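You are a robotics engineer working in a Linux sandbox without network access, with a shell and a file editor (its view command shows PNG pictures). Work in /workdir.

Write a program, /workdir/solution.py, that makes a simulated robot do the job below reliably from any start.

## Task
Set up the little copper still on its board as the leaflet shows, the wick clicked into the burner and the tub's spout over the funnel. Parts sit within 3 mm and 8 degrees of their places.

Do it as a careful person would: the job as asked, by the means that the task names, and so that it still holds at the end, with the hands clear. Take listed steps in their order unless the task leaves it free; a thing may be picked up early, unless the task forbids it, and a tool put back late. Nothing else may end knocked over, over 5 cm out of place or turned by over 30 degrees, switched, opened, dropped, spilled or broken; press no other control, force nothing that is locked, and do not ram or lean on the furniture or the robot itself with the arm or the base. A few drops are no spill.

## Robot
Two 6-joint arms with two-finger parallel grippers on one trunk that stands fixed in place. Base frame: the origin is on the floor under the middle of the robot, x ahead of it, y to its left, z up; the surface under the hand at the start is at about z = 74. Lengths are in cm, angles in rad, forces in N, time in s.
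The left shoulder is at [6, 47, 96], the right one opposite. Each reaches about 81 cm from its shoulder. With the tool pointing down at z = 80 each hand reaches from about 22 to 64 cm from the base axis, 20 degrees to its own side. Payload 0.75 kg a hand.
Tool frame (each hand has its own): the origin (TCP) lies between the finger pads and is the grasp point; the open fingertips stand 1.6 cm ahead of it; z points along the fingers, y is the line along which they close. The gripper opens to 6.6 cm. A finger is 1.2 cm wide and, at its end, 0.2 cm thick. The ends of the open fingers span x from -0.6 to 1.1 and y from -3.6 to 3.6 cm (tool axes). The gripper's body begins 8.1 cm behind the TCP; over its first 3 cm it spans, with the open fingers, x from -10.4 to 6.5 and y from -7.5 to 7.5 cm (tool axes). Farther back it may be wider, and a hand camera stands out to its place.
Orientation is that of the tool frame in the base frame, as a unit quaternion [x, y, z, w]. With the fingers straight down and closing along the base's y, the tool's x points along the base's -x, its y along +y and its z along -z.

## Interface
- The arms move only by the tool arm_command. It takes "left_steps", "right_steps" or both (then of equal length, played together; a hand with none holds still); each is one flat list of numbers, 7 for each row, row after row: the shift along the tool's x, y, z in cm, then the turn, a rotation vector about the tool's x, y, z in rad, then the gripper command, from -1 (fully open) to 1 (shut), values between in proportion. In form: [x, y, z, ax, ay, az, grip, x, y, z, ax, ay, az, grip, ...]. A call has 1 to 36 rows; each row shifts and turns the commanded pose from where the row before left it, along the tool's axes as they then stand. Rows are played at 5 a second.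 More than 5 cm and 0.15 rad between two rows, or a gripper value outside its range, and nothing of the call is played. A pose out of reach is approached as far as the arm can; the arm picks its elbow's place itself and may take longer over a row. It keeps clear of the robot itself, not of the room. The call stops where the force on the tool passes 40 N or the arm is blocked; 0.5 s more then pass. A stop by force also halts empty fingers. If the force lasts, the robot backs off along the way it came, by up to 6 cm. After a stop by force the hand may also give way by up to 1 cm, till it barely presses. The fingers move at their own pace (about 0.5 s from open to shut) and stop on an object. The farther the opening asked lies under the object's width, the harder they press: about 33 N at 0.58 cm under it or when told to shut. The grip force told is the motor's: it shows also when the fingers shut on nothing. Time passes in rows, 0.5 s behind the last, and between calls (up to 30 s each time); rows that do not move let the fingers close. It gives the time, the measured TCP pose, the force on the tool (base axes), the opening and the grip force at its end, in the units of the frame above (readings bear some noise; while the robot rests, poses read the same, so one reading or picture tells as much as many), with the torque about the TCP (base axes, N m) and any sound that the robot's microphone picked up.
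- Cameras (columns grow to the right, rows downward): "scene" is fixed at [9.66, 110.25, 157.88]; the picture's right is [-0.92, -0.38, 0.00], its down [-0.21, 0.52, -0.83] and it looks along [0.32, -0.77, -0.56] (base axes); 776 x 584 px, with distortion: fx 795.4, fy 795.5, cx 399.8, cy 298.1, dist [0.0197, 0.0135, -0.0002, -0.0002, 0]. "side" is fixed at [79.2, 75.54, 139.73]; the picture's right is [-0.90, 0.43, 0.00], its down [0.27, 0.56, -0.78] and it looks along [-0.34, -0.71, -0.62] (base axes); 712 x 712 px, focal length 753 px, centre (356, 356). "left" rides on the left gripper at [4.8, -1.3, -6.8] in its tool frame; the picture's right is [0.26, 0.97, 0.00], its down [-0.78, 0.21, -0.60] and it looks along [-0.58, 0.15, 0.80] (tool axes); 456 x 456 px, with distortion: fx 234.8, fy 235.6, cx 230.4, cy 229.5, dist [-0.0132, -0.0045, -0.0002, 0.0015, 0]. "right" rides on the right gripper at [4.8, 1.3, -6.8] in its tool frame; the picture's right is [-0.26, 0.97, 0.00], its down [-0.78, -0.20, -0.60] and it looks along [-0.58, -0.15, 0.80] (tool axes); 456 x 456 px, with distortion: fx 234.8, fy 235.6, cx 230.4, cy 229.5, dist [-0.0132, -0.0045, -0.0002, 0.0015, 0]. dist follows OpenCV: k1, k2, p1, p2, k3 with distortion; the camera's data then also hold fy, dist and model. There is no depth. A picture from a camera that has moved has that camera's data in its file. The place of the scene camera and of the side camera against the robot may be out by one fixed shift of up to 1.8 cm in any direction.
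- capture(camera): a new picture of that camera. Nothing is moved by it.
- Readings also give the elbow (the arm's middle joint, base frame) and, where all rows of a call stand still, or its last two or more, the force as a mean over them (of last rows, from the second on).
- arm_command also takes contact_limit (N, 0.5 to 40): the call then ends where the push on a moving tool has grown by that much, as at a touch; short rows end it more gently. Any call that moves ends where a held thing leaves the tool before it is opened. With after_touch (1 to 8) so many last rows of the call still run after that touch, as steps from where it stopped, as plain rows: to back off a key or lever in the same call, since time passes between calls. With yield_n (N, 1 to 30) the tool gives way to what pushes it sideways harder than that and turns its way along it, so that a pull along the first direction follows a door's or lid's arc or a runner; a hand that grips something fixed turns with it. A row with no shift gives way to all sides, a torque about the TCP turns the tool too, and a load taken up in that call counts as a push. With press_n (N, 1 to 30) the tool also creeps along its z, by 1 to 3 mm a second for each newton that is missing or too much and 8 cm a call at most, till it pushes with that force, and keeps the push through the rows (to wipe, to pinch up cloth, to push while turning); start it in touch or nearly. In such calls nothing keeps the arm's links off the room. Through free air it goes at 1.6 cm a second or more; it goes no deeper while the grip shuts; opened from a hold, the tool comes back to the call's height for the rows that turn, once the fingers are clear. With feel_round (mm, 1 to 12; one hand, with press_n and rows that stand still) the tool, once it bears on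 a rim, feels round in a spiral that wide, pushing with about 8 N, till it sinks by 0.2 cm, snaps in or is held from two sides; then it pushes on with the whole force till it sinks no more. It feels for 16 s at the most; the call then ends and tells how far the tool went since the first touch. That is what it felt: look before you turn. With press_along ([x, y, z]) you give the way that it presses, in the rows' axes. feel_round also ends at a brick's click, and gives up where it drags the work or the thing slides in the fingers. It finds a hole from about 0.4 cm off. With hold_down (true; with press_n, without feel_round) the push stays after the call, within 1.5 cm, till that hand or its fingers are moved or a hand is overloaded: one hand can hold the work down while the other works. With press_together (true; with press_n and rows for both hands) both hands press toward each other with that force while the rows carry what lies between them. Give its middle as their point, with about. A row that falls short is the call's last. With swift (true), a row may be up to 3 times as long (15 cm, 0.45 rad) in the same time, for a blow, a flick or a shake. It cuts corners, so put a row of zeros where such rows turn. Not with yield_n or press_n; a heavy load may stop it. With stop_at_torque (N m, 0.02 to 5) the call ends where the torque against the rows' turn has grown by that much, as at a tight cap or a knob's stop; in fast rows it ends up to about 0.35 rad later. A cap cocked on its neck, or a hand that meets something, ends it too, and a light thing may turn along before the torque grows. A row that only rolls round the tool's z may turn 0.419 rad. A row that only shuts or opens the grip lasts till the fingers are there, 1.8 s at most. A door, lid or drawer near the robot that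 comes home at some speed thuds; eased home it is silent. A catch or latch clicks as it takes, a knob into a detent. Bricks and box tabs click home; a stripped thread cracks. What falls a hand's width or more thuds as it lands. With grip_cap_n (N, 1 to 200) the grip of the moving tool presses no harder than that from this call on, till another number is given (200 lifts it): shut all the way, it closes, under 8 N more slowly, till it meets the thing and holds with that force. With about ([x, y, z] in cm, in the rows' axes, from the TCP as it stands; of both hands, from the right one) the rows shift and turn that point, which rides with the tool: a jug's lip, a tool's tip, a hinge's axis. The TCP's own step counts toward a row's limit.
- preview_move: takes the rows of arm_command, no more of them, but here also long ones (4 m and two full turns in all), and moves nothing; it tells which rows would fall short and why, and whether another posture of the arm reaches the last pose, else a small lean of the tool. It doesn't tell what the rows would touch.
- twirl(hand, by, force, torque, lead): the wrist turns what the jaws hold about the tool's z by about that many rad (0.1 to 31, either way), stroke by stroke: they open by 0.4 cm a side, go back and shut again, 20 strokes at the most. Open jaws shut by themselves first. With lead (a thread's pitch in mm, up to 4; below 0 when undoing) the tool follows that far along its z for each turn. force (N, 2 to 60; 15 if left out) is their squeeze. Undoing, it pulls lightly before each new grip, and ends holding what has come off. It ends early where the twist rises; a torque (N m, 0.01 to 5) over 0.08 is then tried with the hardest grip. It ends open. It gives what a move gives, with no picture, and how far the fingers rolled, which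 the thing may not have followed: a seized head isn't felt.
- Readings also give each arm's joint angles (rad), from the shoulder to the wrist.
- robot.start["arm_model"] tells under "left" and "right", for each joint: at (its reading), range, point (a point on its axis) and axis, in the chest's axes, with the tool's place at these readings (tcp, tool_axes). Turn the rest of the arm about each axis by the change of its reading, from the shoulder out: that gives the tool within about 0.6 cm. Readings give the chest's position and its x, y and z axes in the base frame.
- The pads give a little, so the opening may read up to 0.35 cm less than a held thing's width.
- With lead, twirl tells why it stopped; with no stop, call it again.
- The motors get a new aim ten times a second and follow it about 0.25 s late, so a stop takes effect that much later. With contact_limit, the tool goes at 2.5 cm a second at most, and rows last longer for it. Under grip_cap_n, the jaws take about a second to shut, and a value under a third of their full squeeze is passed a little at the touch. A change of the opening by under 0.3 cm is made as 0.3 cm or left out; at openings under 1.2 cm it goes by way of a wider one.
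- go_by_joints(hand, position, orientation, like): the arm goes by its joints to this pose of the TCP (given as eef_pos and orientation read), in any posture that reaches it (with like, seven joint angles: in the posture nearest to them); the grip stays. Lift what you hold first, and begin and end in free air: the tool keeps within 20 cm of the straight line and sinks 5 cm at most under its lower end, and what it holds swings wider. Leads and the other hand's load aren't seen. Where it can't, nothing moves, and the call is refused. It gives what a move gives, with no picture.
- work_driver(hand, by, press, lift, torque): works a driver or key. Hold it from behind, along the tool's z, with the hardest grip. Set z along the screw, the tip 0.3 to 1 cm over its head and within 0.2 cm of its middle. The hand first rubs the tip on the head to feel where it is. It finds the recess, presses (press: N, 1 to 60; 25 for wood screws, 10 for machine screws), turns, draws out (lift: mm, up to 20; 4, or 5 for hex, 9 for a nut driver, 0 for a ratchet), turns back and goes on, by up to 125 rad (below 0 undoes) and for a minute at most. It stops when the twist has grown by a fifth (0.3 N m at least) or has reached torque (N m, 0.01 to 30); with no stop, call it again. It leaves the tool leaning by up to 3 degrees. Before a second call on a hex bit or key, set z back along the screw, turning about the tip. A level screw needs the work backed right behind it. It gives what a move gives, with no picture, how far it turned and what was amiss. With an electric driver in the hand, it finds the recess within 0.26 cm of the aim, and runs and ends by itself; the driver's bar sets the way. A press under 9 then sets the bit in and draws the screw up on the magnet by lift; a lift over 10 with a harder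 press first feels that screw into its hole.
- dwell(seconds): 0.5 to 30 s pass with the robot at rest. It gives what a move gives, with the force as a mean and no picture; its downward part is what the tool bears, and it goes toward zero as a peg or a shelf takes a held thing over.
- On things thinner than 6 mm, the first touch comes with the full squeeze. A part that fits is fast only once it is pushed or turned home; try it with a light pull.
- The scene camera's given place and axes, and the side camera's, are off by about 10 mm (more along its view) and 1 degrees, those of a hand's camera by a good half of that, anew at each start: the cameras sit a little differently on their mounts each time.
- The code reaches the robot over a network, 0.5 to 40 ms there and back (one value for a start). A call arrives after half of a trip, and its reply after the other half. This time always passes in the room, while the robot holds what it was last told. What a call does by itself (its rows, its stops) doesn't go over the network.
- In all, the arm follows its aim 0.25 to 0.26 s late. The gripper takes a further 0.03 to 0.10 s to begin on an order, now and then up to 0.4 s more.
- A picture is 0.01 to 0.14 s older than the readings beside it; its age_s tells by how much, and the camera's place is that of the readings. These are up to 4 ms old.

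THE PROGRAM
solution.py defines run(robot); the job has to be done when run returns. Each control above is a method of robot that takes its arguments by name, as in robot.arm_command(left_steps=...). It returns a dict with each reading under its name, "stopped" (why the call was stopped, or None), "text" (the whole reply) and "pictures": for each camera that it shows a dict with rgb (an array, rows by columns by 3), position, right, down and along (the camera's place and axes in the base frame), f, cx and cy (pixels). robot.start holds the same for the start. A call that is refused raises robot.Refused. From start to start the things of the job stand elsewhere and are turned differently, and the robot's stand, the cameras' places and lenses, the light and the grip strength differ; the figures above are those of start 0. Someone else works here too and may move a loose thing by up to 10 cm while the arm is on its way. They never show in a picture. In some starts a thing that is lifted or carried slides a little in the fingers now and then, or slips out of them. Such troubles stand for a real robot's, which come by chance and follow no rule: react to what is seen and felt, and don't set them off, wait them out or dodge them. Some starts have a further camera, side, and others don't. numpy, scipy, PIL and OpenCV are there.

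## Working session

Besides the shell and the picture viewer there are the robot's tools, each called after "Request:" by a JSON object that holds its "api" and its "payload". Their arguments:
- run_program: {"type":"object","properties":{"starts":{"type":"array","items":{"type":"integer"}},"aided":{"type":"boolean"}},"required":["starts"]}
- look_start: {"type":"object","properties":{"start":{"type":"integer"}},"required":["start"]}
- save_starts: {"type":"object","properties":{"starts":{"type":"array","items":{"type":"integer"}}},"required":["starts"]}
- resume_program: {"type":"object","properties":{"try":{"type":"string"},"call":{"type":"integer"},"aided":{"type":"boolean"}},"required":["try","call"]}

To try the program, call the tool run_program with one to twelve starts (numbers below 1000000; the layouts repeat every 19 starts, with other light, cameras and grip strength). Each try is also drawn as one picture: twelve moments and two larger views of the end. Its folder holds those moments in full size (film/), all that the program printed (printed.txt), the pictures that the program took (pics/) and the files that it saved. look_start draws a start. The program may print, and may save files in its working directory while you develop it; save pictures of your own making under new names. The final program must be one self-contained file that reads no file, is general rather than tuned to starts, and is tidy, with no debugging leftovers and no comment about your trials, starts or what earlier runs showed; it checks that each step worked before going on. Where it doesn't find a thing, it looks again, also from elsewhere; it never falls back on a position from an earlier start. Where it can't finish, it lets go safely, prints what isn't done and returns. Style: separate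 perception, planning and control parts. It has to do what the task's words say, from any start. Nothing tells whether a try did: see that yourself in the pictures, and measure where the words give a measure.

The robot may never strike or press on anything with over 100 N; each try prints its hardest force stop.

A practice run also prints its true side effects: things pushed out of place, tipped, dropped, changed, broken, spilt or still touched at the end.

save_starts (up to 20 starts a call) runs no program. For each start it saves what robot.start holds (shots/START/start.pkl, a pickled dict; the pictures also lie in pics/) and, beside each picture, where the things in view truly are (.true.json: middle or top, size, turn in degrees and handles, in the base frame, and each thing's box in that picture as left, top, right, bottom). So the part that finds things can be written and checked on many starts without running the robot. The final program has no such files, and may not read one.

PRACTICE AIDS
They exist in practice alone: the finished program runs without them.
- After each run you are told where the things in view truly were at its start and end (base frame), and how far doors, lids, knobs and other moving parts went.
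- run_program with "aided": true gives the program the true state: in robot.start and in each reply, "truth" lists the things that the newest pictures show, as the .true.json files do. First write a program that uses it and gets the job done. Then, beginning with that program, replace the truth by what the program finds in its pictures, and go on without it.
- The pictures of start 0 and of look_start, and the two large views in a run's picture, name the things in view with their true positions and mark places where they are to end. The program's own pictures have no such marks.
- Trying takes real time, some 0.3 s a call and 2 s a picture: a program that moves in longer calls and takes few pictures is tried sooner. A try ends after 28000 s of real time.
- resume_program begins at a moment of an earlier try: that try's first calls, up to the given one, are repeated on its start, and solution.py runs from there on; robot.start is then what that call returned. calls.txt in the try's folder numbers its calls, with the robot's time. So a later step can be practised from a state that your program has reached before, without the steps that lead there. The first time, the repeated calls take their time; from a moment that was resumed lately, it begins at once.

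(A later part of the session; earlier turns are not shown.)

```bash
cd /workdir && cat src/g_finder.py src/h_space.py
```

```text
# =====================================================================================
# Perception: finding a thing whose pose is unknown, first by its colours, then by its edges
# =====================================================================================


class Sought:
    """A thing with whatever rides on it, and about a hundred spots on it with their paints."""

    def __init__(self, belief, name):
        self.names = [name] + [other for other in belief.things() if other != name and belief.root(other) == name]
        self.shape = list(SHAPES[name])
        for rider in self.names[1:]:
            self.shape += placed(SHAPES[rider], inverse(belief.pose(name)) @ belief.pose(rider))
        spacings = np.array([0.3 + solid.reach / 20 for solid in self.shape])
        skins = [skin_of([solid], spacing) for solid, spacing in zip(self.shape, spacings)]
        areas = [len(skin) for skin in skins] * spacings ** 2
        dice = np.random.default_rng(0)
        spots = [(point, solid.paint) for solid, skin, share in zip(self.shape, skins, areas / areas.sum())
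                 for point in dice.permutation(skin)[:int(min(7, 50 / len(skins)) + 80 * share)]]
        self.spots, self.paints = (np.array(column) for column in zip(*spots))
        self.middle = self.spots.mean(0)
        self.extent = np.linalg.norm(self.spots - self.middle, axis=1).mean()


def resting_poses(name):
    """The ways in which a part may stand or lie on the table: one for each side of its profile's hull."""
    hull = ConvexHull(skin_of(SHAPES[name], 0.2)[:, 1:].round(1))
    long = np.linalg.norm(np.diff(hull.points[hull.simplices], axis=1), axis=-1)[:, 0] > 0.7
    tilts = wrap(-np.pi / 2 - heading(hull.equations[long]))
    return on_table(name, rot_about(0, thinned((tilts if name in KEYED else np.abs(tilts))[:, None], 0.2)[:, 0]))


def on_table(name, turns):
    return pose(np.outer(TABLE - (skin_of(SHAPES[name], 0.3) @ turns[:, 2].T).min(0), UP), turns)


class Clues:
    """What a picture's colours show that the known things do not explain."""

    def __init__(self, belief, picture, sought):
        belief.recall(picture)
        self.picture, self.sought, self.view = picture, sought, belief.pose((picture.side, "camera"))
        solids = [(solid, place @ solid.place) for name, (shape, place) in belief.bodies().items()
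                  if name != (picture.side, "palm") for solid in shape]
        eye, (columns, rows) = self.view[:3, 3], picture.size // 4
        rays = picture.rays(self.view, grid(np.arange(rows), np.arange(columns))[:, ::-1] * 4 + 1.5)
        depth, which = cast(solids, eye, rays)
        ground = (eye + rays * (eye[2] - TABLE) / np.maximum(-rays[:, 2:], 1e-3))[:, :2]
        outside = ((ground < TABLE_SPAN[0]) | (ground > TABLE_SPAN[1])).any(1)
        depth[outside & ~picture.table_top[::2, ::2].ravel()] = 0

        def widened(values):
            wide = cv2.dilate(values.reshape(rows, columns).astype(np.float32), np.ones((3, 3)))
            return cv2.resize(wide, picture.tints.shape[1::-1], interpolation=cv2.INTER_NEAREST)

        self.depth = -widened(-np.minimum(depth, 1e3))
        shown = np.array([solid.paint for solid, _ in solids] + ["table"])[which]
        explained = np.maximum(picture.paints["table"], np.max(list(picture.paints.values()), axis=0) - 4)
        for paint in set(shown):
            explained = np.maximum(explained, np.where(widened(shown == paint), picture.paints[paint], -9))
        kinds, self.kind = np.unique(sought.paints, return_inverse=True)
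        gains = [cv2.GaussianBlur(np.clip((picture.paints[paint] - explained) / 3, -1, 1), (0, 0), 0.6) for paint in kinds]
        self.main = gains[self.kind[0]]
        gains = [gain if paint == "table" else np.maximum(gain, np.minimum(self.main, 0.4))
                 for gain, paint in zip(gains, kinds)]
        window = (int(2.2 * sought.extent * picture.focal[0] / (eye[2] - TABLE)) | 1,) * 2
        self.gains = np.array([gain - gain.clip(0) * cv2.blur(gain.clip(0), window) for gain in gains])

    def guesses(self, rests, count, dice):
        """Poses that put some spot of the thing onto a pixel of its main paint."""
        pixels = np.argwhere((self.gains[self.kind[0]] > 0.3) & (self.depth > 8))[:, ::-1] * 2 + 0.5
        if not len(pixels):
            return np.zeros((0, 4, 4))
        rays = self.picture.rays(self.view, dice.choice(pixels, count))
        poses = pose(rotation=rot_z(dice.uniform(0, 2 * np.pi, count))) @ dice.choice(rests, count)
        spots = apply(poses, dice.choice(self.sought.spots, (count, 1)))[:, 0]
        return shifted(poses, self.view[:3, 3] + rays * (spots[:, 2:] - self.view[2, 3]) / rays[:, 2:] - spots)

    def weigh(self, poses):
        """For each pose: the mean gain of the thing's spots, and the share of them in plain view."""
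        points = apply(poses, self.sought.spots)
        pixels = self.picture.project(self.view, points)
        x, y = np.moveaxis(np.clip(pixels, 0, self.picture.size - 1).astype(int) // 2, -1, 0)
        plain = self.picture.holds(pixels) & (np.linalg.norm(points - self.view[:3, 3], axis=-1) < self.depth[y, x] + 1)
        return np.array([(self.gains[self.kind, y, x] * plain).mean(-1), plain.mean(-1)])

    def spill(self, place):
        """The share of the thing's outline beyond which its paint goes on."""
        outline = Outline(self.picture, self.view, {None: (self.sought.shape, place)}, [None])
        pixels = outline.pixels + 2.9 * outline.normals
        if not len(pixels):
            return 0.0
        solids = [(solid, place @ solid.place) for solid in self.sought.shape]
        x, y = pixels.T.astype(int) // 2
        counted = (cast(solids, self.view[:3, 3], self.picture.rays(self.view, pixels))[1] < 0) & (self.depth[y, x] > 8)
        return (self.main[y, x] > 0.3)[counted].sum() / (counted.sum() + 3)


@dataclass
class Find:
    """A pose that was checked against the pictures, and the belief that follows if it is taken."""
    mark: float
    place: np.ndarray
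    spread: tuple
    belief: Belief


class Finder:
    """Looks for one thing in some pictures."""

    STANDING, LYING, LOOSE = (0.8, 0.8, 0.01, 0.002, 0.002, 0.1), (0.5, 0.5, 0.08, 0.08, 0.08, 0.3), (0.5,) * 3 + (0.3,) * 3

    def __init__(self, belief, pictures, name):
        self.name, self.pictures, self.sought = name, pictures, Sought(belief, name)
        self.belief, self.dice = belief, np.random.default_rng(0)
        self.clues = self._clues(belief, [])

    def _clues(self, belief, known):
        belief = belief.branch()
        belief.shape.update({name: [] for name in self.sought.names} | {self.name: known})
        if self.name not in belief.value:
            belief.forget(self.name)
        return [Clues(belief, picture, self.sought) for picture in self.pictures]

    def _fill(self, poses):
        gain, plain = sum(clues.weigh(poses) for clues in self.clues)
        return gain / (plain + 0.5)

    def _distinct(self, poses, spacing, count):
        """The best of the poses that lie at least spacing apart."""
        fills = self._fill(poses)
        poses = poses[np.argsort(-fills)[:(fills > -0.1).sum()]]
        centres = apply(poses, self.sought.middle[None])[:, 0]
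        return poses[np.isin(centres[:, 0], thinned(centres, spacing)[:count, 0])][:count]

    def finds(self, rests, spread, count=5):
        """The few poses that suit the colours best, each checked."""
        poses = np.vstack([clues.guesses(rests, 2400 // len(self.clues), self.dice) for clues in self.clues])
        possible = ((poses[:, :2, 3] > (23, -64)) & (poses[:, :2, 3] < (76, 74))).all(1)
        if self.name != "leaflet" and "leaflet" in self.belief.shape:
            across, behind, _ = apply(inverse(self.belief.pose("leaflet")), poses[:, :3, 3]).T
            possible &= (behind < -1.5) | (np.abs(across) > 26)
        best = self._distinct(poses[possible], 1.5, 2 * count)
        if not len(best):
            return []
        free, size, middle = spread == self.LOOSE, self.sought.extent, self.sought.middle
        for scale in np.geomspace(0.3 * size, 0.15, 6):
            steps = self.dice.normal(size=(len(best), 40, 6)) * scale * [1, 1, free, free / size, free / size, 1 / size]
            steps[:, :8] = np.outer(np.arange(8) * np.pi / 4, np.eye(6)[5])
            trials = nudged((best @ pose(middle)).repeat(40, 0), steps.reshape(-1, 6)) @ pose(-middle)
            best = trials.reshape(-1, 40, 4, 4)[np.arange(len(best)), self._fill(trials).reshape(-1, 40).argmax(1)]
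        return [self.check(place, spread) for place in self._distinct(best, 1.0, count)]

    def check(self, place, spread):
        """Fits a pose to the edges in the clearest pictures."""
        belief = self.belief.branch()
        belief.add_thing(self.name, place, np.zeros(6))
        belief.loosen(self.name, spread, np.kron(np.eye(2), place[:3, :3].T))
        plain = np.array([clues.weigh(place[None])[1, 0] for clues in self.clues])
        marks, weights = [0.0], [0.03]
        for index in np.argsort(-plain)[:min(4, (plain > 0.2).sum())]:
            clues = self.clues[index]
            belief.recall(clues.picture)
            fit = Fit(belief, clues.picture, self.sought.names)
            fit.commit()
            seen = clues.view @ inverse(belief.pose((clues.picture.side, "camera"))) @ belief.pose(self.name)
            gain, share = clues.weigh(seen[None])[:, 0]
            if fit.scores:
                marks.append(np.mean(list(fit.scores.values())) + 0.3 * gain / (share + 0.01) - 0.5 * clues.spill(seen))
                weights.append(share)
        place = belief.pose(self.name)
        oddness = 0.03 * (spread == self.LOOSE) + 0.06 * (self.name != "wick" and not upright(place))
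        return Find(np.average(marks, weights=weights) - oddness, place, spread, belief)

    def attitudes(self, find):
        """Checks every way of lying at the place of a find, on the table or on something low."""
        rests = resting_poses(self.name)
        poses = [pose(rotation=rot_z(turn)) @ rest for rest in rests
                 for turn in np.arange(0, 6.2, 0.63 if abs(rest[2, 2]) < 0.98 else 7)]
        shifts = apply(find.place, self.sought.middle) - apply(np.array(poses), self.sought.middle[None])[:, 0]
        finds = [self.check(shifted(place, shift * (1, 1, 0)), self.LYING) for place, shift in zip(poses, shifts)]
        finds += [self.check(shifted(place, shift), self.LOOSE) for place, shift in zip(poses, shifts) if shift[2] > 0.4]
        best = max(finds, key=lambda other: other.mark)
        return [best, self.check(best.place, self.LOOSE)]

    def all_finds(self, tipped):
        finds = self.finds(pose(TABLE * UP)[None], self.STANDING)
        if self.name in IN_HOLDER and "holder" in self.belief.shape:
            finds.append(self.check(self.belief.pose("holder") @ IN_HOLDER[self.name], self.STANDING))
        if self.name == "wick" or (tipped and self.name in SEATS):
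            anyhow = on_table(self.name, Rotation.random(200, random_state=0).as_matrix())
            finds += self.finds(resting_poses(self.name), self.LYING, 3)
            finds += self.finds(shifted(anyhow, np.outer(np.linspace(0, 1.5, 200), UP)), self.LOOSE, 3)
            if finds:
                finds += self.attitudes(max(finds, key=lambda find: find.mark))
        return finds

    def best_turn(self, find):
        """With the thing's main solid taken as known, its other solids tell how it is turned."""
        middle = pose(apply(find.place, self.sought.shape[0].middle))
        poses = middle @ pose(rotation=rot_z(np.arange(0, 360, 3) * DEG)) @ inverse(middle) @ find.place
        gain, plain = sum(clues.weigh(poses) for clues in self._clues(find.belief, self.sought.shape[:1]))
        fills = gain / (plain.max() + 0.5)
        finds = {index: self.check(poses[index], find.spread) for index in {0, 60, fills.argmax()}}
        return finds[max(finds, key=lambda index: finds[index].mark + fills[index])]


def find_things(belief, pictures, names, tipped=False):
    """Finds things that look alike, each in a place of its own, and tells the belief; returns their marks."""
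    finders = [Finder(belief, pictures, name) for name in names]
    choices = [finder.all_finds(tipped) for finder in finders]
    spots = [[pose((*find.place[:2, 3], TABLE)) for find in finds if find.mark > 0.85] for finds in choices]
    for index, (finder, finds) in enumerate(zip(finders, choices)):
        finds += [finder.check(spot, Finder.STANDING) for spot in sum(spots[:index] + spots[index + 1:], [])]
        choices[index] = sorted([find for find in finds if find.mark > 0.4], key=lambda find: -find.mark)[:12] + [None]

    def worth(choice):
        finds = [find for find in choice if find]
        return sum(find.mark for find in finds) - sum(np.linalg.norm(a.place[:3, 3] - b.place[:3, 3]) < 3
                                                      for a, b in combinations(finds, 2))

    marks = {}
    for name, find in zip(names, max(product(*choices), key=worth)):
        find = find and Finder(belief, pictures, name).best_turn(find)
        if find and find.mark > 0.7:
            belief.adopt(find.belief)
            marks[name] = find.mark
    return marks

# =====================================================================================
# Planning: free space and routes through it
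# =====================================================================================

CRUISE = TABLE + 10.5


def other_side(side):
    return SIDES[side == "left"]


@cache
def hand_points(side):
    """Points on a shut hand, which finger each moves with, and the room it needs: more, the farther from the tips."""
    found = []
    for sign, shape in [(0, PALMS[side]), *FINGERS.items()]:
        points = skin_of(shape, 0.3)
        points = points[np.argsort(-points[:, 2], kind="stable")]
        points = thinned(points, np.clip(0.3 + 0.17 * (1.6 - points[:, 2]), 0.3, 1.9))
        found.append(np.c_[points, np.full(len(points), sign), np.clip(0.11 * (1.6 - points[:, 2]), 0.1, 1.4)])
    table = np.vstack(found)
    return table[:, :3], table[:, 3], table[:, 4]


@cache
def part_points(name):
    return skin_of(SHAPES[name], 0.9)


def spare_room(points, pads, obstacles):
    """For each set of points: how much farther they are from the obstacles than need be, up to 2 cm."""
    flat, pads = points.reshape(-1, 3), np.tile(pads, len(points))
    spare = np.full(len(flat), 2.0)
    squares = (flat ** 2).sum(1)
    for shape, place, margin in obstacles:
        middles = np.array([apply(place @ solid.place, solid.middle) for solid in shape])
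        centre = middles[0]
        reach = (np.linalg.norm(middles - centre, axis=1) + [solid.reach for solid in shape]).max()
        close = np.flatnonzero(squares - 2 * flat @ centre + centre @ centre < (reach + margin + pads + 2) ** 2)
        for solid, middle in zip(shape, middles):
            near = close[np.linalg.norm(flat[close] - middle, axis=1) < solid.reach + margin + pads[close] + spare[close]]
            if len(near):
                distance = solid.distance(apply(inverse(place @ solid.place), flat[near]))
                spare[near] = np.minimum(spare[near], distance - pads[near] - margin)
    return spare.reshape(len(points), -1).min(1)


class Space:
    """The room around one arm. The other arm is left out, unless its joints are listed in others."""

    ARM_MARGIN = 2.5

    def __init__(self, belief, side, others=(), skip=()):
        self.belief, self.side, self.linkage = belief, side, belief.linkage(side)
        self.load = [apply(belief.value[name], part_points(name)) for name in belief.things() if belief.parent[name] == side]
        self.obstacles = [(PLATFORM, pose(), 1.0)]
        self.obstacles += [(SHAPES[name], belief.pose(name), 1.5 * (name == "leaflet")) for name in belief.things()
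                           if belief.root(name) not in SIDES and name not in skip]
        self.obstacles += [body for joints in others for body in self._other_arm(joints)]

    def _other_arm(self, joints):
        other, moved = other_side(self.side), self.belief.branch()
        moved.joints[other] = joints
        return [(*body, self.ARM_MARGIN) for name, body in moved.bodies().items()
                if name[0] == other or moved.root(name) == other]

    def crowded(self, postures, other_joints):
        """Whether the other arm is in the way of any of these postures."""
        points, pads = self.points(postures, OPEN, True)
        return spare_room(points, pads, self._other_arm(other_joints)).min() < 0

    def points(self, joints, opening, loaded):
        """For each row of joints: points on the arm, and the room that each needs."""
        hand, signs, pads = hand_points(self.side)
        hand = np.vstack([hand + np.outer(signs, (0, opening / 2, 0))] + (self.load if loaded else []))
        frames = self.linkage.frames(joints)
        limb = np.outer(np.arange(0, 31, 3.0), UP)
        points = np.concatenate([apply(frames[5], hand), apply(frames[2], limb)], axis=1)
        return points, np.r_[pads, np.full(len(hand) - len(pads), 0.3), np.full(len(limb), 5.0)]

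    def lowest(self, joints, opening, loaded=True):
        return self.points(joints, opening, loaded)[0][..., 2].min(1)

    def clearance(self, joints, opening, loaded=True, floor=TABLE):
        """For each row of joints: the room to spare, up to 2 cm."""
        points, pads = self.points(joints, opening, loaded)
        over_table = (points[..., 2] - np.maximum(TABLE + pads, floor)).min(1)
        return np.minimum(spare_room(points, pads, self.obstacles), over_table)

    def route(self, start, goal, opening):
        """Waypoints from start to goal that keep above the loose things, and wide of the rest."""
        ends = np.array([start, goal])
        end_points = self.linkage.tool(ends)[:, :3, 3]
        end_spare = np.minimum(self.clearance(ends, opening, floor=CRUISE - 2), 1.5) - 0.2

        def spare(joints):
            away = np.linalg.norm(self.linkage.tool(joints)[:, None, :3, 3] - end_points, axis=-1)
            wanted = np.minimum((end_spare + 0.2 * away).min(1), 1.5)
            return self.clearance(joints, opening, floor=CRUISE - 2) - wanted

        @cache
        def passable(a, b):
            return spare(np.linspace(nodes[a], nodes[b], int(effort(nodes[a], nodes[b]) / 0.035) + 3)).min() > 0

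        nodes = ends
        if passable(0, 1):
            return [goal]
        nodes = np.r_[ends, self._stations(start, goal, spare)]
        lengths = effort(nodes[:, None], nodes) + 0.25
        for _ in range(250):
            before = dijkstra(lengths, indices=0, return_predecessors=True)[1]
            if before[1] < 0:
                break
            chain = [1]
            while chain[0]:
                chain.insert(0, before[chain[0]])
            blocked = next((pair for pair in zip(chain, chain[1:]) if not passable(*pair)), None)
            if blocked is None:
                return list(nodes[chain[1:]])
            lengths[blocked] = np.inf
        raise NoWay(f"no free way for the {self.side} arm")

    def _stations(self, start, goal, spare):
        """Free postures beside the straight way, mostly above it and nearer to the shoulder."""
        dice = np.random.default_rng(0)
        shares = np.clip(dice.uniform(-0.3, 1.3, (400, 1)), 0, 1)
        tools = self.linkage.tool(start + shares * (goal - start))
        inward = unit((self.linkage.base[:3, 3] - tools[:, :3, 3]) * (1, 1, 0))
        shifts = dice.uniform(0, 1, (400, 1)) * inward + np.outer(dice.uniform(-0.1, 1.2, 400), UP)
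        joints = self.linkage.solve(shifted(tools, (shifts + 0.3 * dice.normal(size=(400, 3))) * dice.uniform(3, 22, (400, 1))))
        joints = joints[self.linkage.room(joints) > 0.02][:150]
        return joints[spare(joints) > 0][:36] if len(joints) else joints


def effort(a, b):
    """A distance between postures."""
    return np.linalg.norm((a - b) * (1, 1, 0.8, 0.35, 0.4, 0.25), axis=-1)
```

```bash
cd /workdir && cat src/i_plans.py src/j_arm.py
```

```text
# =====================================================================================
# Planning: how to hold a part, where to set it down on the way, and from where to look
# =====================================================================================

HOVER = 2.5
PITCHES = np.multiply.outer([1, -1], [0.1, 10, 20, 28, 36, 44, 52, 60, 75, 90, 105, 120, 140, 160]).ravel() * DEG
TURNS = np.arange(0, 360, 10) * DEG
FAIR_COST = 6.5


def seat_pose(belief, seat):
    """Where a seat is now; the tub's points along the board, and the pipe's lies between its two sockets."""
    place = belief.pose(seat.base) @ seat.place
    if seat is SEATS["tub"]:
        return pose(place[:3, 3], belief.pose("board")[:3, :3])
    if seat is SEATS["pipe"]:
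        short, long = apply(belief.pose("helmet"), (0, 0, 2.51)), apply(belief.pose("coil"), (0, 0, 7.21))
        return pose((short + long) / 2, rot_z(heading(long - short)))
    return place


def seat_error(belief, name, seat):
    """The shift and the turn that would bring a part onto a seat; a round part may be turned anyhow about its axis."""
    place, goal = belief.pose(name), seat_pose(belief, seat)
    if name in KEYED:
        return difference(goal, place)
    return np.r_[goal[:3, 3] - place[:3, 3], rot_log(rot_onto(goal[:3, 2], place[:3, 2]))]


def foreseen(belief, name):
    """The belief as it will be when this part's turn has come."""
    belief = belief.branch()
    for earlier, seat in takewhile(lambda item: item[0] != name, SEATS.items()):
        belief.add_thing(earlier, seat_pose(belief, seat), np.zeros(6))
    return belief


def grip_pose(hold, pitch, wall, bearing):
    """The tool's pose in a part's frame; wall tells on which side a part is taken that is held by its wall."""
    axes = tool_axes(bearing, pitch)
    height = hold.tip + hold.reach * np.abs(np.cos(pitch)) + 0.5 * np.abs(np.sin(pitch))
    contact = (hold.x, 0, 0) + np.multiply.outer(height, UP) + np.expand_dims(wall * hold.radius, -1) * axes[..., 1]
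    return pose(contact - axes @ (0.19, 0, 1.6 - hold.reach), axes)


@dataclass
class Column:
    """A hand's upright way down to a tool pose; rise is how far above that it starts."""
    side: str
    tool: np.ndarray
    rise: float

    def postures(self, belief):
        """From the top to the bottom."""
        return belief.linkage(self.side).solve(shifted(self.tool, np.outer([1, 0.5, 0], self.rise * UP)))


class Site:
    """A pose of a part, and how well hands get at it there; depth is how far it sits in its base."""

    def __init__(self, belief, name, place, depth=0.0, hold=None):
        self.name, self.place, self.belief, self.hold = name, place, belief.branch(), hold or HOLDS[name]
        self.belief.add_thing(name, place, np.zeros(6))
        self.opening = self.hold.release_opening if depth else self.hold.approach_opening
        self.rise = max(CRUISE - apply(place, part_points(name))[:, 2].min(), depth + HOVER + 1)

    def rate(self, side, tools):
        """What each tool pose costs, and its joints."""
        space = Space(self.belief, side, skip=[self.name])
        levels = [space.linkage.solve(shifted(tools, height * UP)) for height in (0, self.rise / 2, self.rise)]
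        room = np.min([space.linkage.room(joints) for joints in levels], axis=0)
        steady = np.abs(levels[0] - levels[2]).max(1) < 1.3
        spare = np.where((room > 0.03) & steady & (tools[:, 2, 2] < -0.3) & (np.abs(tools[:, 2, 1]) < 0.35), 1.0, -1.0)
        for joints in levels:
            free = spare > 0
            if free.any():
                spare[free] = np.minimum(spare[free], space.clearance(joints[free], self.opening))
        lean = np.arctan2(-tools[:, 2, 0], -tools[:, 2, 2])
        cost = (6 * np.maximum(0.45 - spare, 0) + 12 * np.maximum(0.28 - room, 0) + 8 * np.abs(tools[:, 2, 1])
                + 0.15 * (levels[0][:, 3] ** 2 + levels[0][:, 5] ** 2) + ((lean - self.hold.lean) / 0.6) ** 2)
        return np.where(spare > 0, cost, np.inf), levels[0]

    @cached_property
    def grips(self):
        """Tool poses by pitch, wall and bearing; then their costs and their joints, for each hand."""
        tools = self.place @ part_grips(self.hold)
        costs, joints = zip(*[self.rate(side, tools.reshape(-1, 4, 4)) for side in SIDES])
        layout = (2, *tools.shape[:3])
        return tools, np.reshape(costs, layout) + grip_misfits(self.name, self.hold), np.reshape(joints, (*layout, 6))

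    @property
    def least_cost(self):
        return self.grips[1].min()

    @property
    def best_side(self):
        return SIDES[self.grips[1].reshape(2, -1).min(1).argmin()]


@cache
def part_grips(hold):
    walls = (-1, 1) if hold.wall else (0,)
    return grip_pose(hold, *grid(PITCHES, walls, TURNS).T).reshape(len(PITCHES), len(walls), len(TURNS), 4, 4)


@cache
def grip_misfits(name, hold):
    """No cost for a grip in which the hand keeps clear of the part itself, else an endless one."""
    points, signs, pads = hand_points("left")
    points = apply(part_grips(hold).reshape(-1, 4, 4), points + np.outer(signs, (0, hold.width / 2 + 0.3, 0)))
    near = np.linalg.norm(points, axis=-1) < 13
    gaps = np.full(near.shape, np.inf)
    gaps[near] = np.min([solid.distance(apply(inverse(solid.place), points[near])) for solid in SHAPES[name]], axis=0)
    return np.where((gaps > pads).all(1), 0, np.inf).reshape(part_grips(hold).shape[:3])


def best_transfer(start, goal):
    """The cost and the column of the cheapest grip that suits both sites; a round part may turn on the way."""
    (tools, first, joints), (_, second, later) = start.grips, goal.grips
    costs = first[..., None] + second[..., None, :] + 0.4 * effort(joints[..., None, :], later[..., None, :, :])
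    if start.name in KEYED:
        costs = np.where(np.eye(len(TURNS), dtype=bool), costs, np.inf)
    side, *grip, _ = np.unravel_index(costs.argmin(), costs.shape)
    return costs.min(), Column(SIDES[side], tools[tuple(grip)], start.rise)


def plan_press(belief):
    """The column down which a hand comes to the top of the wick, as upright as it can."""
    site = Site(belief, "wick", belief.pose("wick"), hold=WICK_BY_ITS_TOP)
    tools, costs, _ = site.grips
    if np.isinf(costs.min()):
        raise Trouble("no hand can press the wick")
    side, *grip = np.unravel_index(costs.argmin(), costs.shape)
    return Column(SIDES[side], tools[tuple(grip)], site.rise)


def plan_drop(belief, name, seat):
    """The column down which a held part goes onto a seat, as it lies in the hand now."""
    side, place = belief.parent[name], shifted(seat_pose(belief, seat), seat.early * UP)
    site = Site(belief, name, place, seat.depth)
    tools = place @ pose(rotation=rot_z(TURNS[:1] if name in KEYED else TURNS)) @ inverse(belief.value[name])
    costs, joints = site.rate(side, tools)
    costs += 0.4 * effort(joints, belief.joints[side])
    if np.isinf(costs.min()):
        raise Trouble(f"the {name} cannot be set down there as it is held")
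    return Column(side, tools[costs.argmin()], site.rise)


def free_spots(beliefs, name, sides, count):
    """Bare places on the table, those first that lie handy for these arms."""
    taken = np.vstack([apply(belief.pose(other), part_points(other))[:, :2] for belief in beliefs
                       for other in belief.things() if other != name and belief.root(other) not in SIDES])
    spots = grid(np.arange(28.0, 66, 2), np.arange(-46.0, 56, 2))
    gap = cKDTree(taken).query(spots)[0] - np.linalg.norm(part_points(name)[:, :2], axis=1).max()
    spots, gap = spots[gap > 1], gap[gap > 1]
    cost = 0.7 * np.maximum(7 - gap, 0) + 0.02 * np.linalg.norm(spots - beliefs[0].pose(name)[:2, 3], axis=1)
    for side in sides:
        cost += np.maximum(np.abs(np.linalg.norm(spots - Linkage.nominal(side).base[:2, 3], axis=1) - 42) - 7, 0) / 4
    return thinned(spots[np.argsort(cost)], 5)[:count]


def stopovers(beliefs, name, sides, standing):
    """Seats on the table on which a part can wait, standing or lying."""
    rest = pose(TABLE * UP) if standing else min(resting_poses(name), key=lambda rest: abs(rest[2, 2]))
    turns = TURNS[:1] if standing and name not in KEYED else TURNS[::4]
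    return [Seat(None, pose((*spot, 0), rot_z(turn)) @ rest) for spot in free_spots(beliefs, name, sides, 8) for turn in turns]


def plan_refuge(belief, name):
    """A bare place on which a held part can be set down."""
    standing = abs(belief.value[name][2, 2]) > 0.4
    for seat in stopovers([belief], name, [belief.parent[name]], standing and name != "wick"):
        with suppress(Trouble):
            plan_drop(belief, name, seat)
            return seat
    raise Trouble(f"there is no place to set the {name} down")


def final_site(belief, name):
    seat = SEATS[name]
    return Site(belief, name, shifted(seat_pose(belief, seat), seat.early * UP), seat.depth)


@dataclass
class Move:
    """A part is taken at the foot of a column, and brought to a seat."""
    name: str
    column: Column
    seat: Seat


def plan_stopover(belief, then, name, to_beat):
    """A move to a place from which the part gets to its own seat more easily, once things stand as in then."""
    start, goal, move = Site(belief, name, belief.pose(name)), final_site(then, name), None
    if np.isinf(start.least_cost):
        return None
    for seat in stopovers([belief, then], name, {start.best_side, goal.best_side}, upright(start.place)):
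        stop = Site(belief, name, seat.place)
        first, column = best_transfer(start, stop)
        if first + 1 < to_beat:
            cost = 1 + max(first, best_transfer(stop if then is belief else Site(then, name, seat.place), goal)[0])
            if cost < to_beat:
                to_beat, move = cost, Move(name, column, seat)
        if to_beat < FAIR_COST - 1:
            break
    return move


def plan_move(belief, name):
    """The next move of the part whose turn it is."""
    cost, column = best_transfer(Site(belief, name, belief.pose(name)), final_site(belief, name))
    move = plan_stopover(belief, belief, name, cost) if cost > FAIR_COST else None
    if move is None and np.isinf(cost):
        raise Trouble(f"no hand can bring the {name} to its place")
    return move or Move(name, column, SEATS[name])


def plan_clearing(belief, names):
    """A move for one of these later parts, if the growing still would wall it in."""
    for name in names:
        place, then = belief.pose(name), foreseen(belief, name)
        if name != "pipe" and np.linalg.norm(place[:2, 3] - belief.pose("board")[:2, 3]) < 30:
            later = Site(then, name, place).least_cost
            if later > 3.5 and later > Site(belief, name, place).least_cost + 1.5:
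                move = plan_stopover(belief, then, name, later + 2)
                if move:
                    return move
    return None


def plan_view(belief, side, target, subjects, busy=(), across=None, distance=20.0):
    """Joints at which the hand's camera has a free, slanting view of a point, best at a right angle to across.

    busy lists the postures of the other arm that must stay free; in the last one it may hide the point.
    """
    dice, linkage, mount = np.random.default_rng(0), belief.linkage(side), belief.value[side, "camera"][:3, 3]
    bearing, pitch, aside, stretch = dice.uniform((-np.pi, -0.1, 0.15, 0.8), (np.pi, 0.9, 0.55, 1.7), (6000, 4)).T
    axes = tool_axes(bearing, pitch)
    sights = np.einsum("nij,nj->ni", axes, unit(np.c_[-np.sin(aside), np.full(6000, -mount[1] / 9), np.cos(aside)]))
    eyes = target - distance * stretch[:, None] * sights
    joints = linkage.solve(pose(eyes - axes @ mount, axes))
    room = linkage.room(joints)
    costs = (6 * (stretch - 0.9) ** 2 + ((np.arcsin(-sights[:, 2]) - 0.55) / 0.3) ** 2 + 8 * np.maximum(0.3 - room, 0)
             + 0.15 * (joints[:, 3] ** 2 + joints[:, 5] ** 2) + 0.5 * effort(joints, belief.joints[side]))
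    if across is not None:
        costs += 4 * np.cos(heading(sights) - heading(across)) ** 2
    costs[(room < 0.06) | (eyes[:, 2] < CRUISE + 3)] = np.inf
    space, seen = Space(belief, side, busy), belief.branch()
    if len(busy):
        seen.joints[other_side(side)] = busy[-1]
    solids = [(solid, place @ solid.place) for name, (shape, place) in seen.bodies().items()
              if name not in subjects and name[0] != side for solid in shape]
    points = target + grid(*[(-1.5, 0, 1.5)] * 2, (0, 1))
    best, chosen = np.inf, None
    for batch in np.argsort(costs)[:min(480, np.isfinite(costs).sum()) // 24 * 24].reshape(-1, 24):
        if costs[batch[0]] > best:
            break
        for index in batch[space.clearance(joints[batch], OPEN, floor=CRUISE - 1.5) > 0.8]:
            if costs[index] < best:
                offsets = points - eyes[index]
                hidden = cast(solids, eyes[index], unit(offsets))[0] < np.linalg.norm(offsets, axis=1) - 2.5
                best, chosen = min((best, chosen), (costs[index] + 10 * hidden.mean(), index), key=lambda pair: pair[0])
    return None if chosen is None else joints[chosen]


class Survey:
    """Chooses views from above, each of which shows as much as it can of what has not been seen well."""

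    SPOTS = grid(np.arange(26.0, 72, 2.5), np.arange(-47.0, 64, 2.5), [TABLE + 1.5])

    def __init__(self, seed=0):
        self.seen, self.dice = np.zeros(len(self.SPOTS)), np.random.default_rng(seed)

    def sight(self, belief, side):
        """How well the hand's camera sees each spot, from 0 to 1."""
        view = belief.pose((side, "camera"))
        local, rays = apply(inverse(view), self.SPOTS), self.SPOTS - view[:3, 3]
        ranges = np.linalg.norm(rays, axis=1)
        plain = (np.abs(local[:, :2]) < 0.9 * local[:, 2:]).all(1) & (ranges < 60)
        solids = [(solid, place @ solid.place) for name, (shape, place) in belief.bodies().items()
                  if name != (side, "palm") for solid in shape]
        plain[plain] = cast(solids, view[:3, 3], unit(rays[plain]))[0] > ranges[plain]
        wide = cv2.blur(plain.reshape(len(np.unique(self.SPOTS[:, 0])), -1).astype(float), (3, 3)).ravel()
        return wide ** 3 * np.minimum(40 / ranges, 1) ** 2

    def note(self, belief, side):
        self.seen += self.sight(belief, side)

    def next_view(self, belief, side):
        """The joints and the opening for the next picture, or None."""
        x, y, z, bearing, pitch = self.dice.uniform((32, 4, 100, -0.8, -0.3), (52, 56, 108, 0.8, 0.45), (150, 5)).T
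        space, trial = Space(belief, side, [belief.joints[other_side(side)]]), belief.branch()
        postures = space.linkage.solve(pose(np.c_[x, -space.linkage.sign * y, z], tool_axes(bearing, pitch)))
        postures = postures[(space.linkage.room(postures) > 0.05) & (space.clearance(postures, OPEN) > 1.5)][:60]

        def worth(view):
            trial.move_arm(side, *view)
            return self.sight(trial, side) @ np.exp(-1.5 * self.seen) * (1 - 0.1 * effort(view[0], belief.joints[side]))

        return max(zip(postures, self.dice.choice([1.0, 3.5, OPEN], len(postures))), key=worth, default=None)

# =====================================================================================
# Control: driving the soft joints
# =====================================================================================


def grip_for(opening):
    return float(np.clip(1 - 2 * opening / OPEN, -1, 1))


class Arm:
    """Plays moves as rows of arm_command, leading each joint by the lag that its friction causes."""

    ROW_SHIFT, ROW_TURN = 4.6, 0.14
    BAND = np.array([2.5, 20, 8, 3, 3, 3]) * 1e-3
    BACK_OFF = np.array([14, 0, 28, 0, 0, 0]) * 1e-3

    def __init__(self, robot, side):
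        self.robot, self.side, self.linkage = robot, side, Linkage.nominal(side)
        self.grip, self.way = -1.0, np.zeros(6)
        self.sag = np.array([0, -10, 0, 0, 0, 0]) * 1e-3
        self.take(robot.start)
        self.aim = self.linkage.tool(self.joints - self.lag(self.joints, 0))

    def take(self, reply):
        self.reply = reply
        rough = self.linkage.tool(np.array(reply[self.side + "_joint angles"])[[0, 1, 3, 4, 5, 6]])
        self.joints = self.linkage.solve(pose(reply[self.side + "_eef_pos"], rough[:3, :3]))
        self.width = reply[self.side + "_gripper_width"]

    @property
    def tool(self):
        return self.linkage.tool(self.joints)

    @property
    def aim_joints(self):
        return self.linkage.solve(self.aim)

    def lag(self, joints, way):
        """How far from its aim each joint comes to rest, after moving this way."""
        stretch = 30 * (np.sin(joints[..., 1] + Linkage.BEND) + np.sin(joints[..., 1] + joints[..., 2]))
        return self.sag - way * self.BAND + np.multiply.outer(stretch, [0, 0.0007, 0, 0, 0, 0])

    def restate_aim(self):
        """Tells the robot its aim outright, since rows count from an aim that a stop may have changed."""
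        self.take(self.robot.go_by_joints(hand=self.side, position=self.aim[:3, 3].tolist(),
                                          orientation=Rotation.from_matrix(self.aim[:3, :3]).as_quat().tolist(),
                                          like=np.insert(self.aim_joints, 2, 0).tolist()))

    def rows_through(self, aims):
        rows = []
        for aim in aims:
            step = inverse(self.aim) @ aim
            shift, turn = step[:3, 3].round(2), rot_log(step[:3, :3]).round(5)
            rows.append([*shift.tolist(), *turn.tolist(), self.grip])
            self.aim = self.aim @ pose(shift, rot_exp(turn))
        return rows

    def rows_to(self, joints, pace=1.0):
        start = self.aim_joints
        for count in range(1, 400):
            aims = self.linkage.tool(np.linspace(start, joints, count + 1))
            steps = inverse(aims[:-1]) @ aims[1:]
            if max(np.linalg.norm(steps[:, :3, 3], axis=1).max() / self.ROW_SHIFT,
                   np.linalg.norm(rot_log(steps[:, :3, :3]), axis=1).max() / self.ROW_TURN) < pace:
                break
        return self.rows_through(aims[1:])

    def send(self, rows, **options):
        for first in range(0, len(rows), 36):
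            steps = [number for row in rows[first:first + 36] for number in row]
            self.take(self.robot.arm_command(**{self.side + "_steps": steps}, **options))
            if self.reply["stopped"] or "out of reach" in self.reply["text"]:
                reason = self.reply["stopped"] or "out of reach"
                self.way = np.zeros(6)
                self.aim = self.linkage.tool(self.joints - self.lag(self.joints, 0))
                self.restate_aim()
                raise Trouble(f"the {self.side} arm stopped: {reason}")

    def follow(self, path, pace=1.0):
        """Moves the joints' readings along a path through free air."""
        path = np.array(path)
        steps = np.diff(np.r_[[self.joints], path], axis=0)
        ways = np.clip(steps / (0.25 * self.BAND), -1, 1)
        self.send([row for aim in path - self.lag(path, ways) for row in self.rows_to(aim, pace)])
        self.way = ways[-1]
        surprise = self.joints - self.aim_joints - self.lag(self.joints, self.way)
        self.sag = self.sag + np.abs(self.way) * [0.3, 0.7, 0.7, 0.2, 0.2, 0.2] * surprise

    def inch(self, step, tip=(0, 0, 0), tolerance=0.045):
        """A short, exact step of a point on the tool. The big joints always end going one way, so their lag cancels."""
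        goal = nudged(self.tool, step)
        wrists = self.linkage.frames(np.array([self.joints - self.BACK_OFF, self.joints]))[4][:, :3, 3]
        back = wrists[0] - wrists[1]
        if step[3:].any() or step[2] > 0.15 or self.way[:3].min() < 1:
            self.follow(self.linkage.solve(shifted(goal, [0.5 * back + 0.8 * UP, 0 * UP])))
        for gain in (1, 0.8, 0.6, 0.6, 0.6):
            error = apply(goal, tip) - apply(self.tool, tip)
            if np.linalg.norm(error[:2]) < tolerance and error[2] > -0.15:
                break
            aim = shifted(self.aim, np.r_[gain * error[:2], min(error[2], 0)])
            self.send(self.rows_through(shifted(aim, [back, back, 0 * UP])))

    def slide(self, shift, **options):
        """Goes on slowly without turning, as down into a hole."""
        count = int(np.linalg.norm(shift) / 0.35) + 1
        self.send(self.rows_through(shifted(self.aim, np.linspace(0, shift, count + 1)[1:])), **options)

    def set_opening(self, opening, force=200.0):
        self.grip = grip_for(opening)
        self.send([[0, 0, 0, 0, 0, 0, self.grip]], grip_cap_n=force)
```

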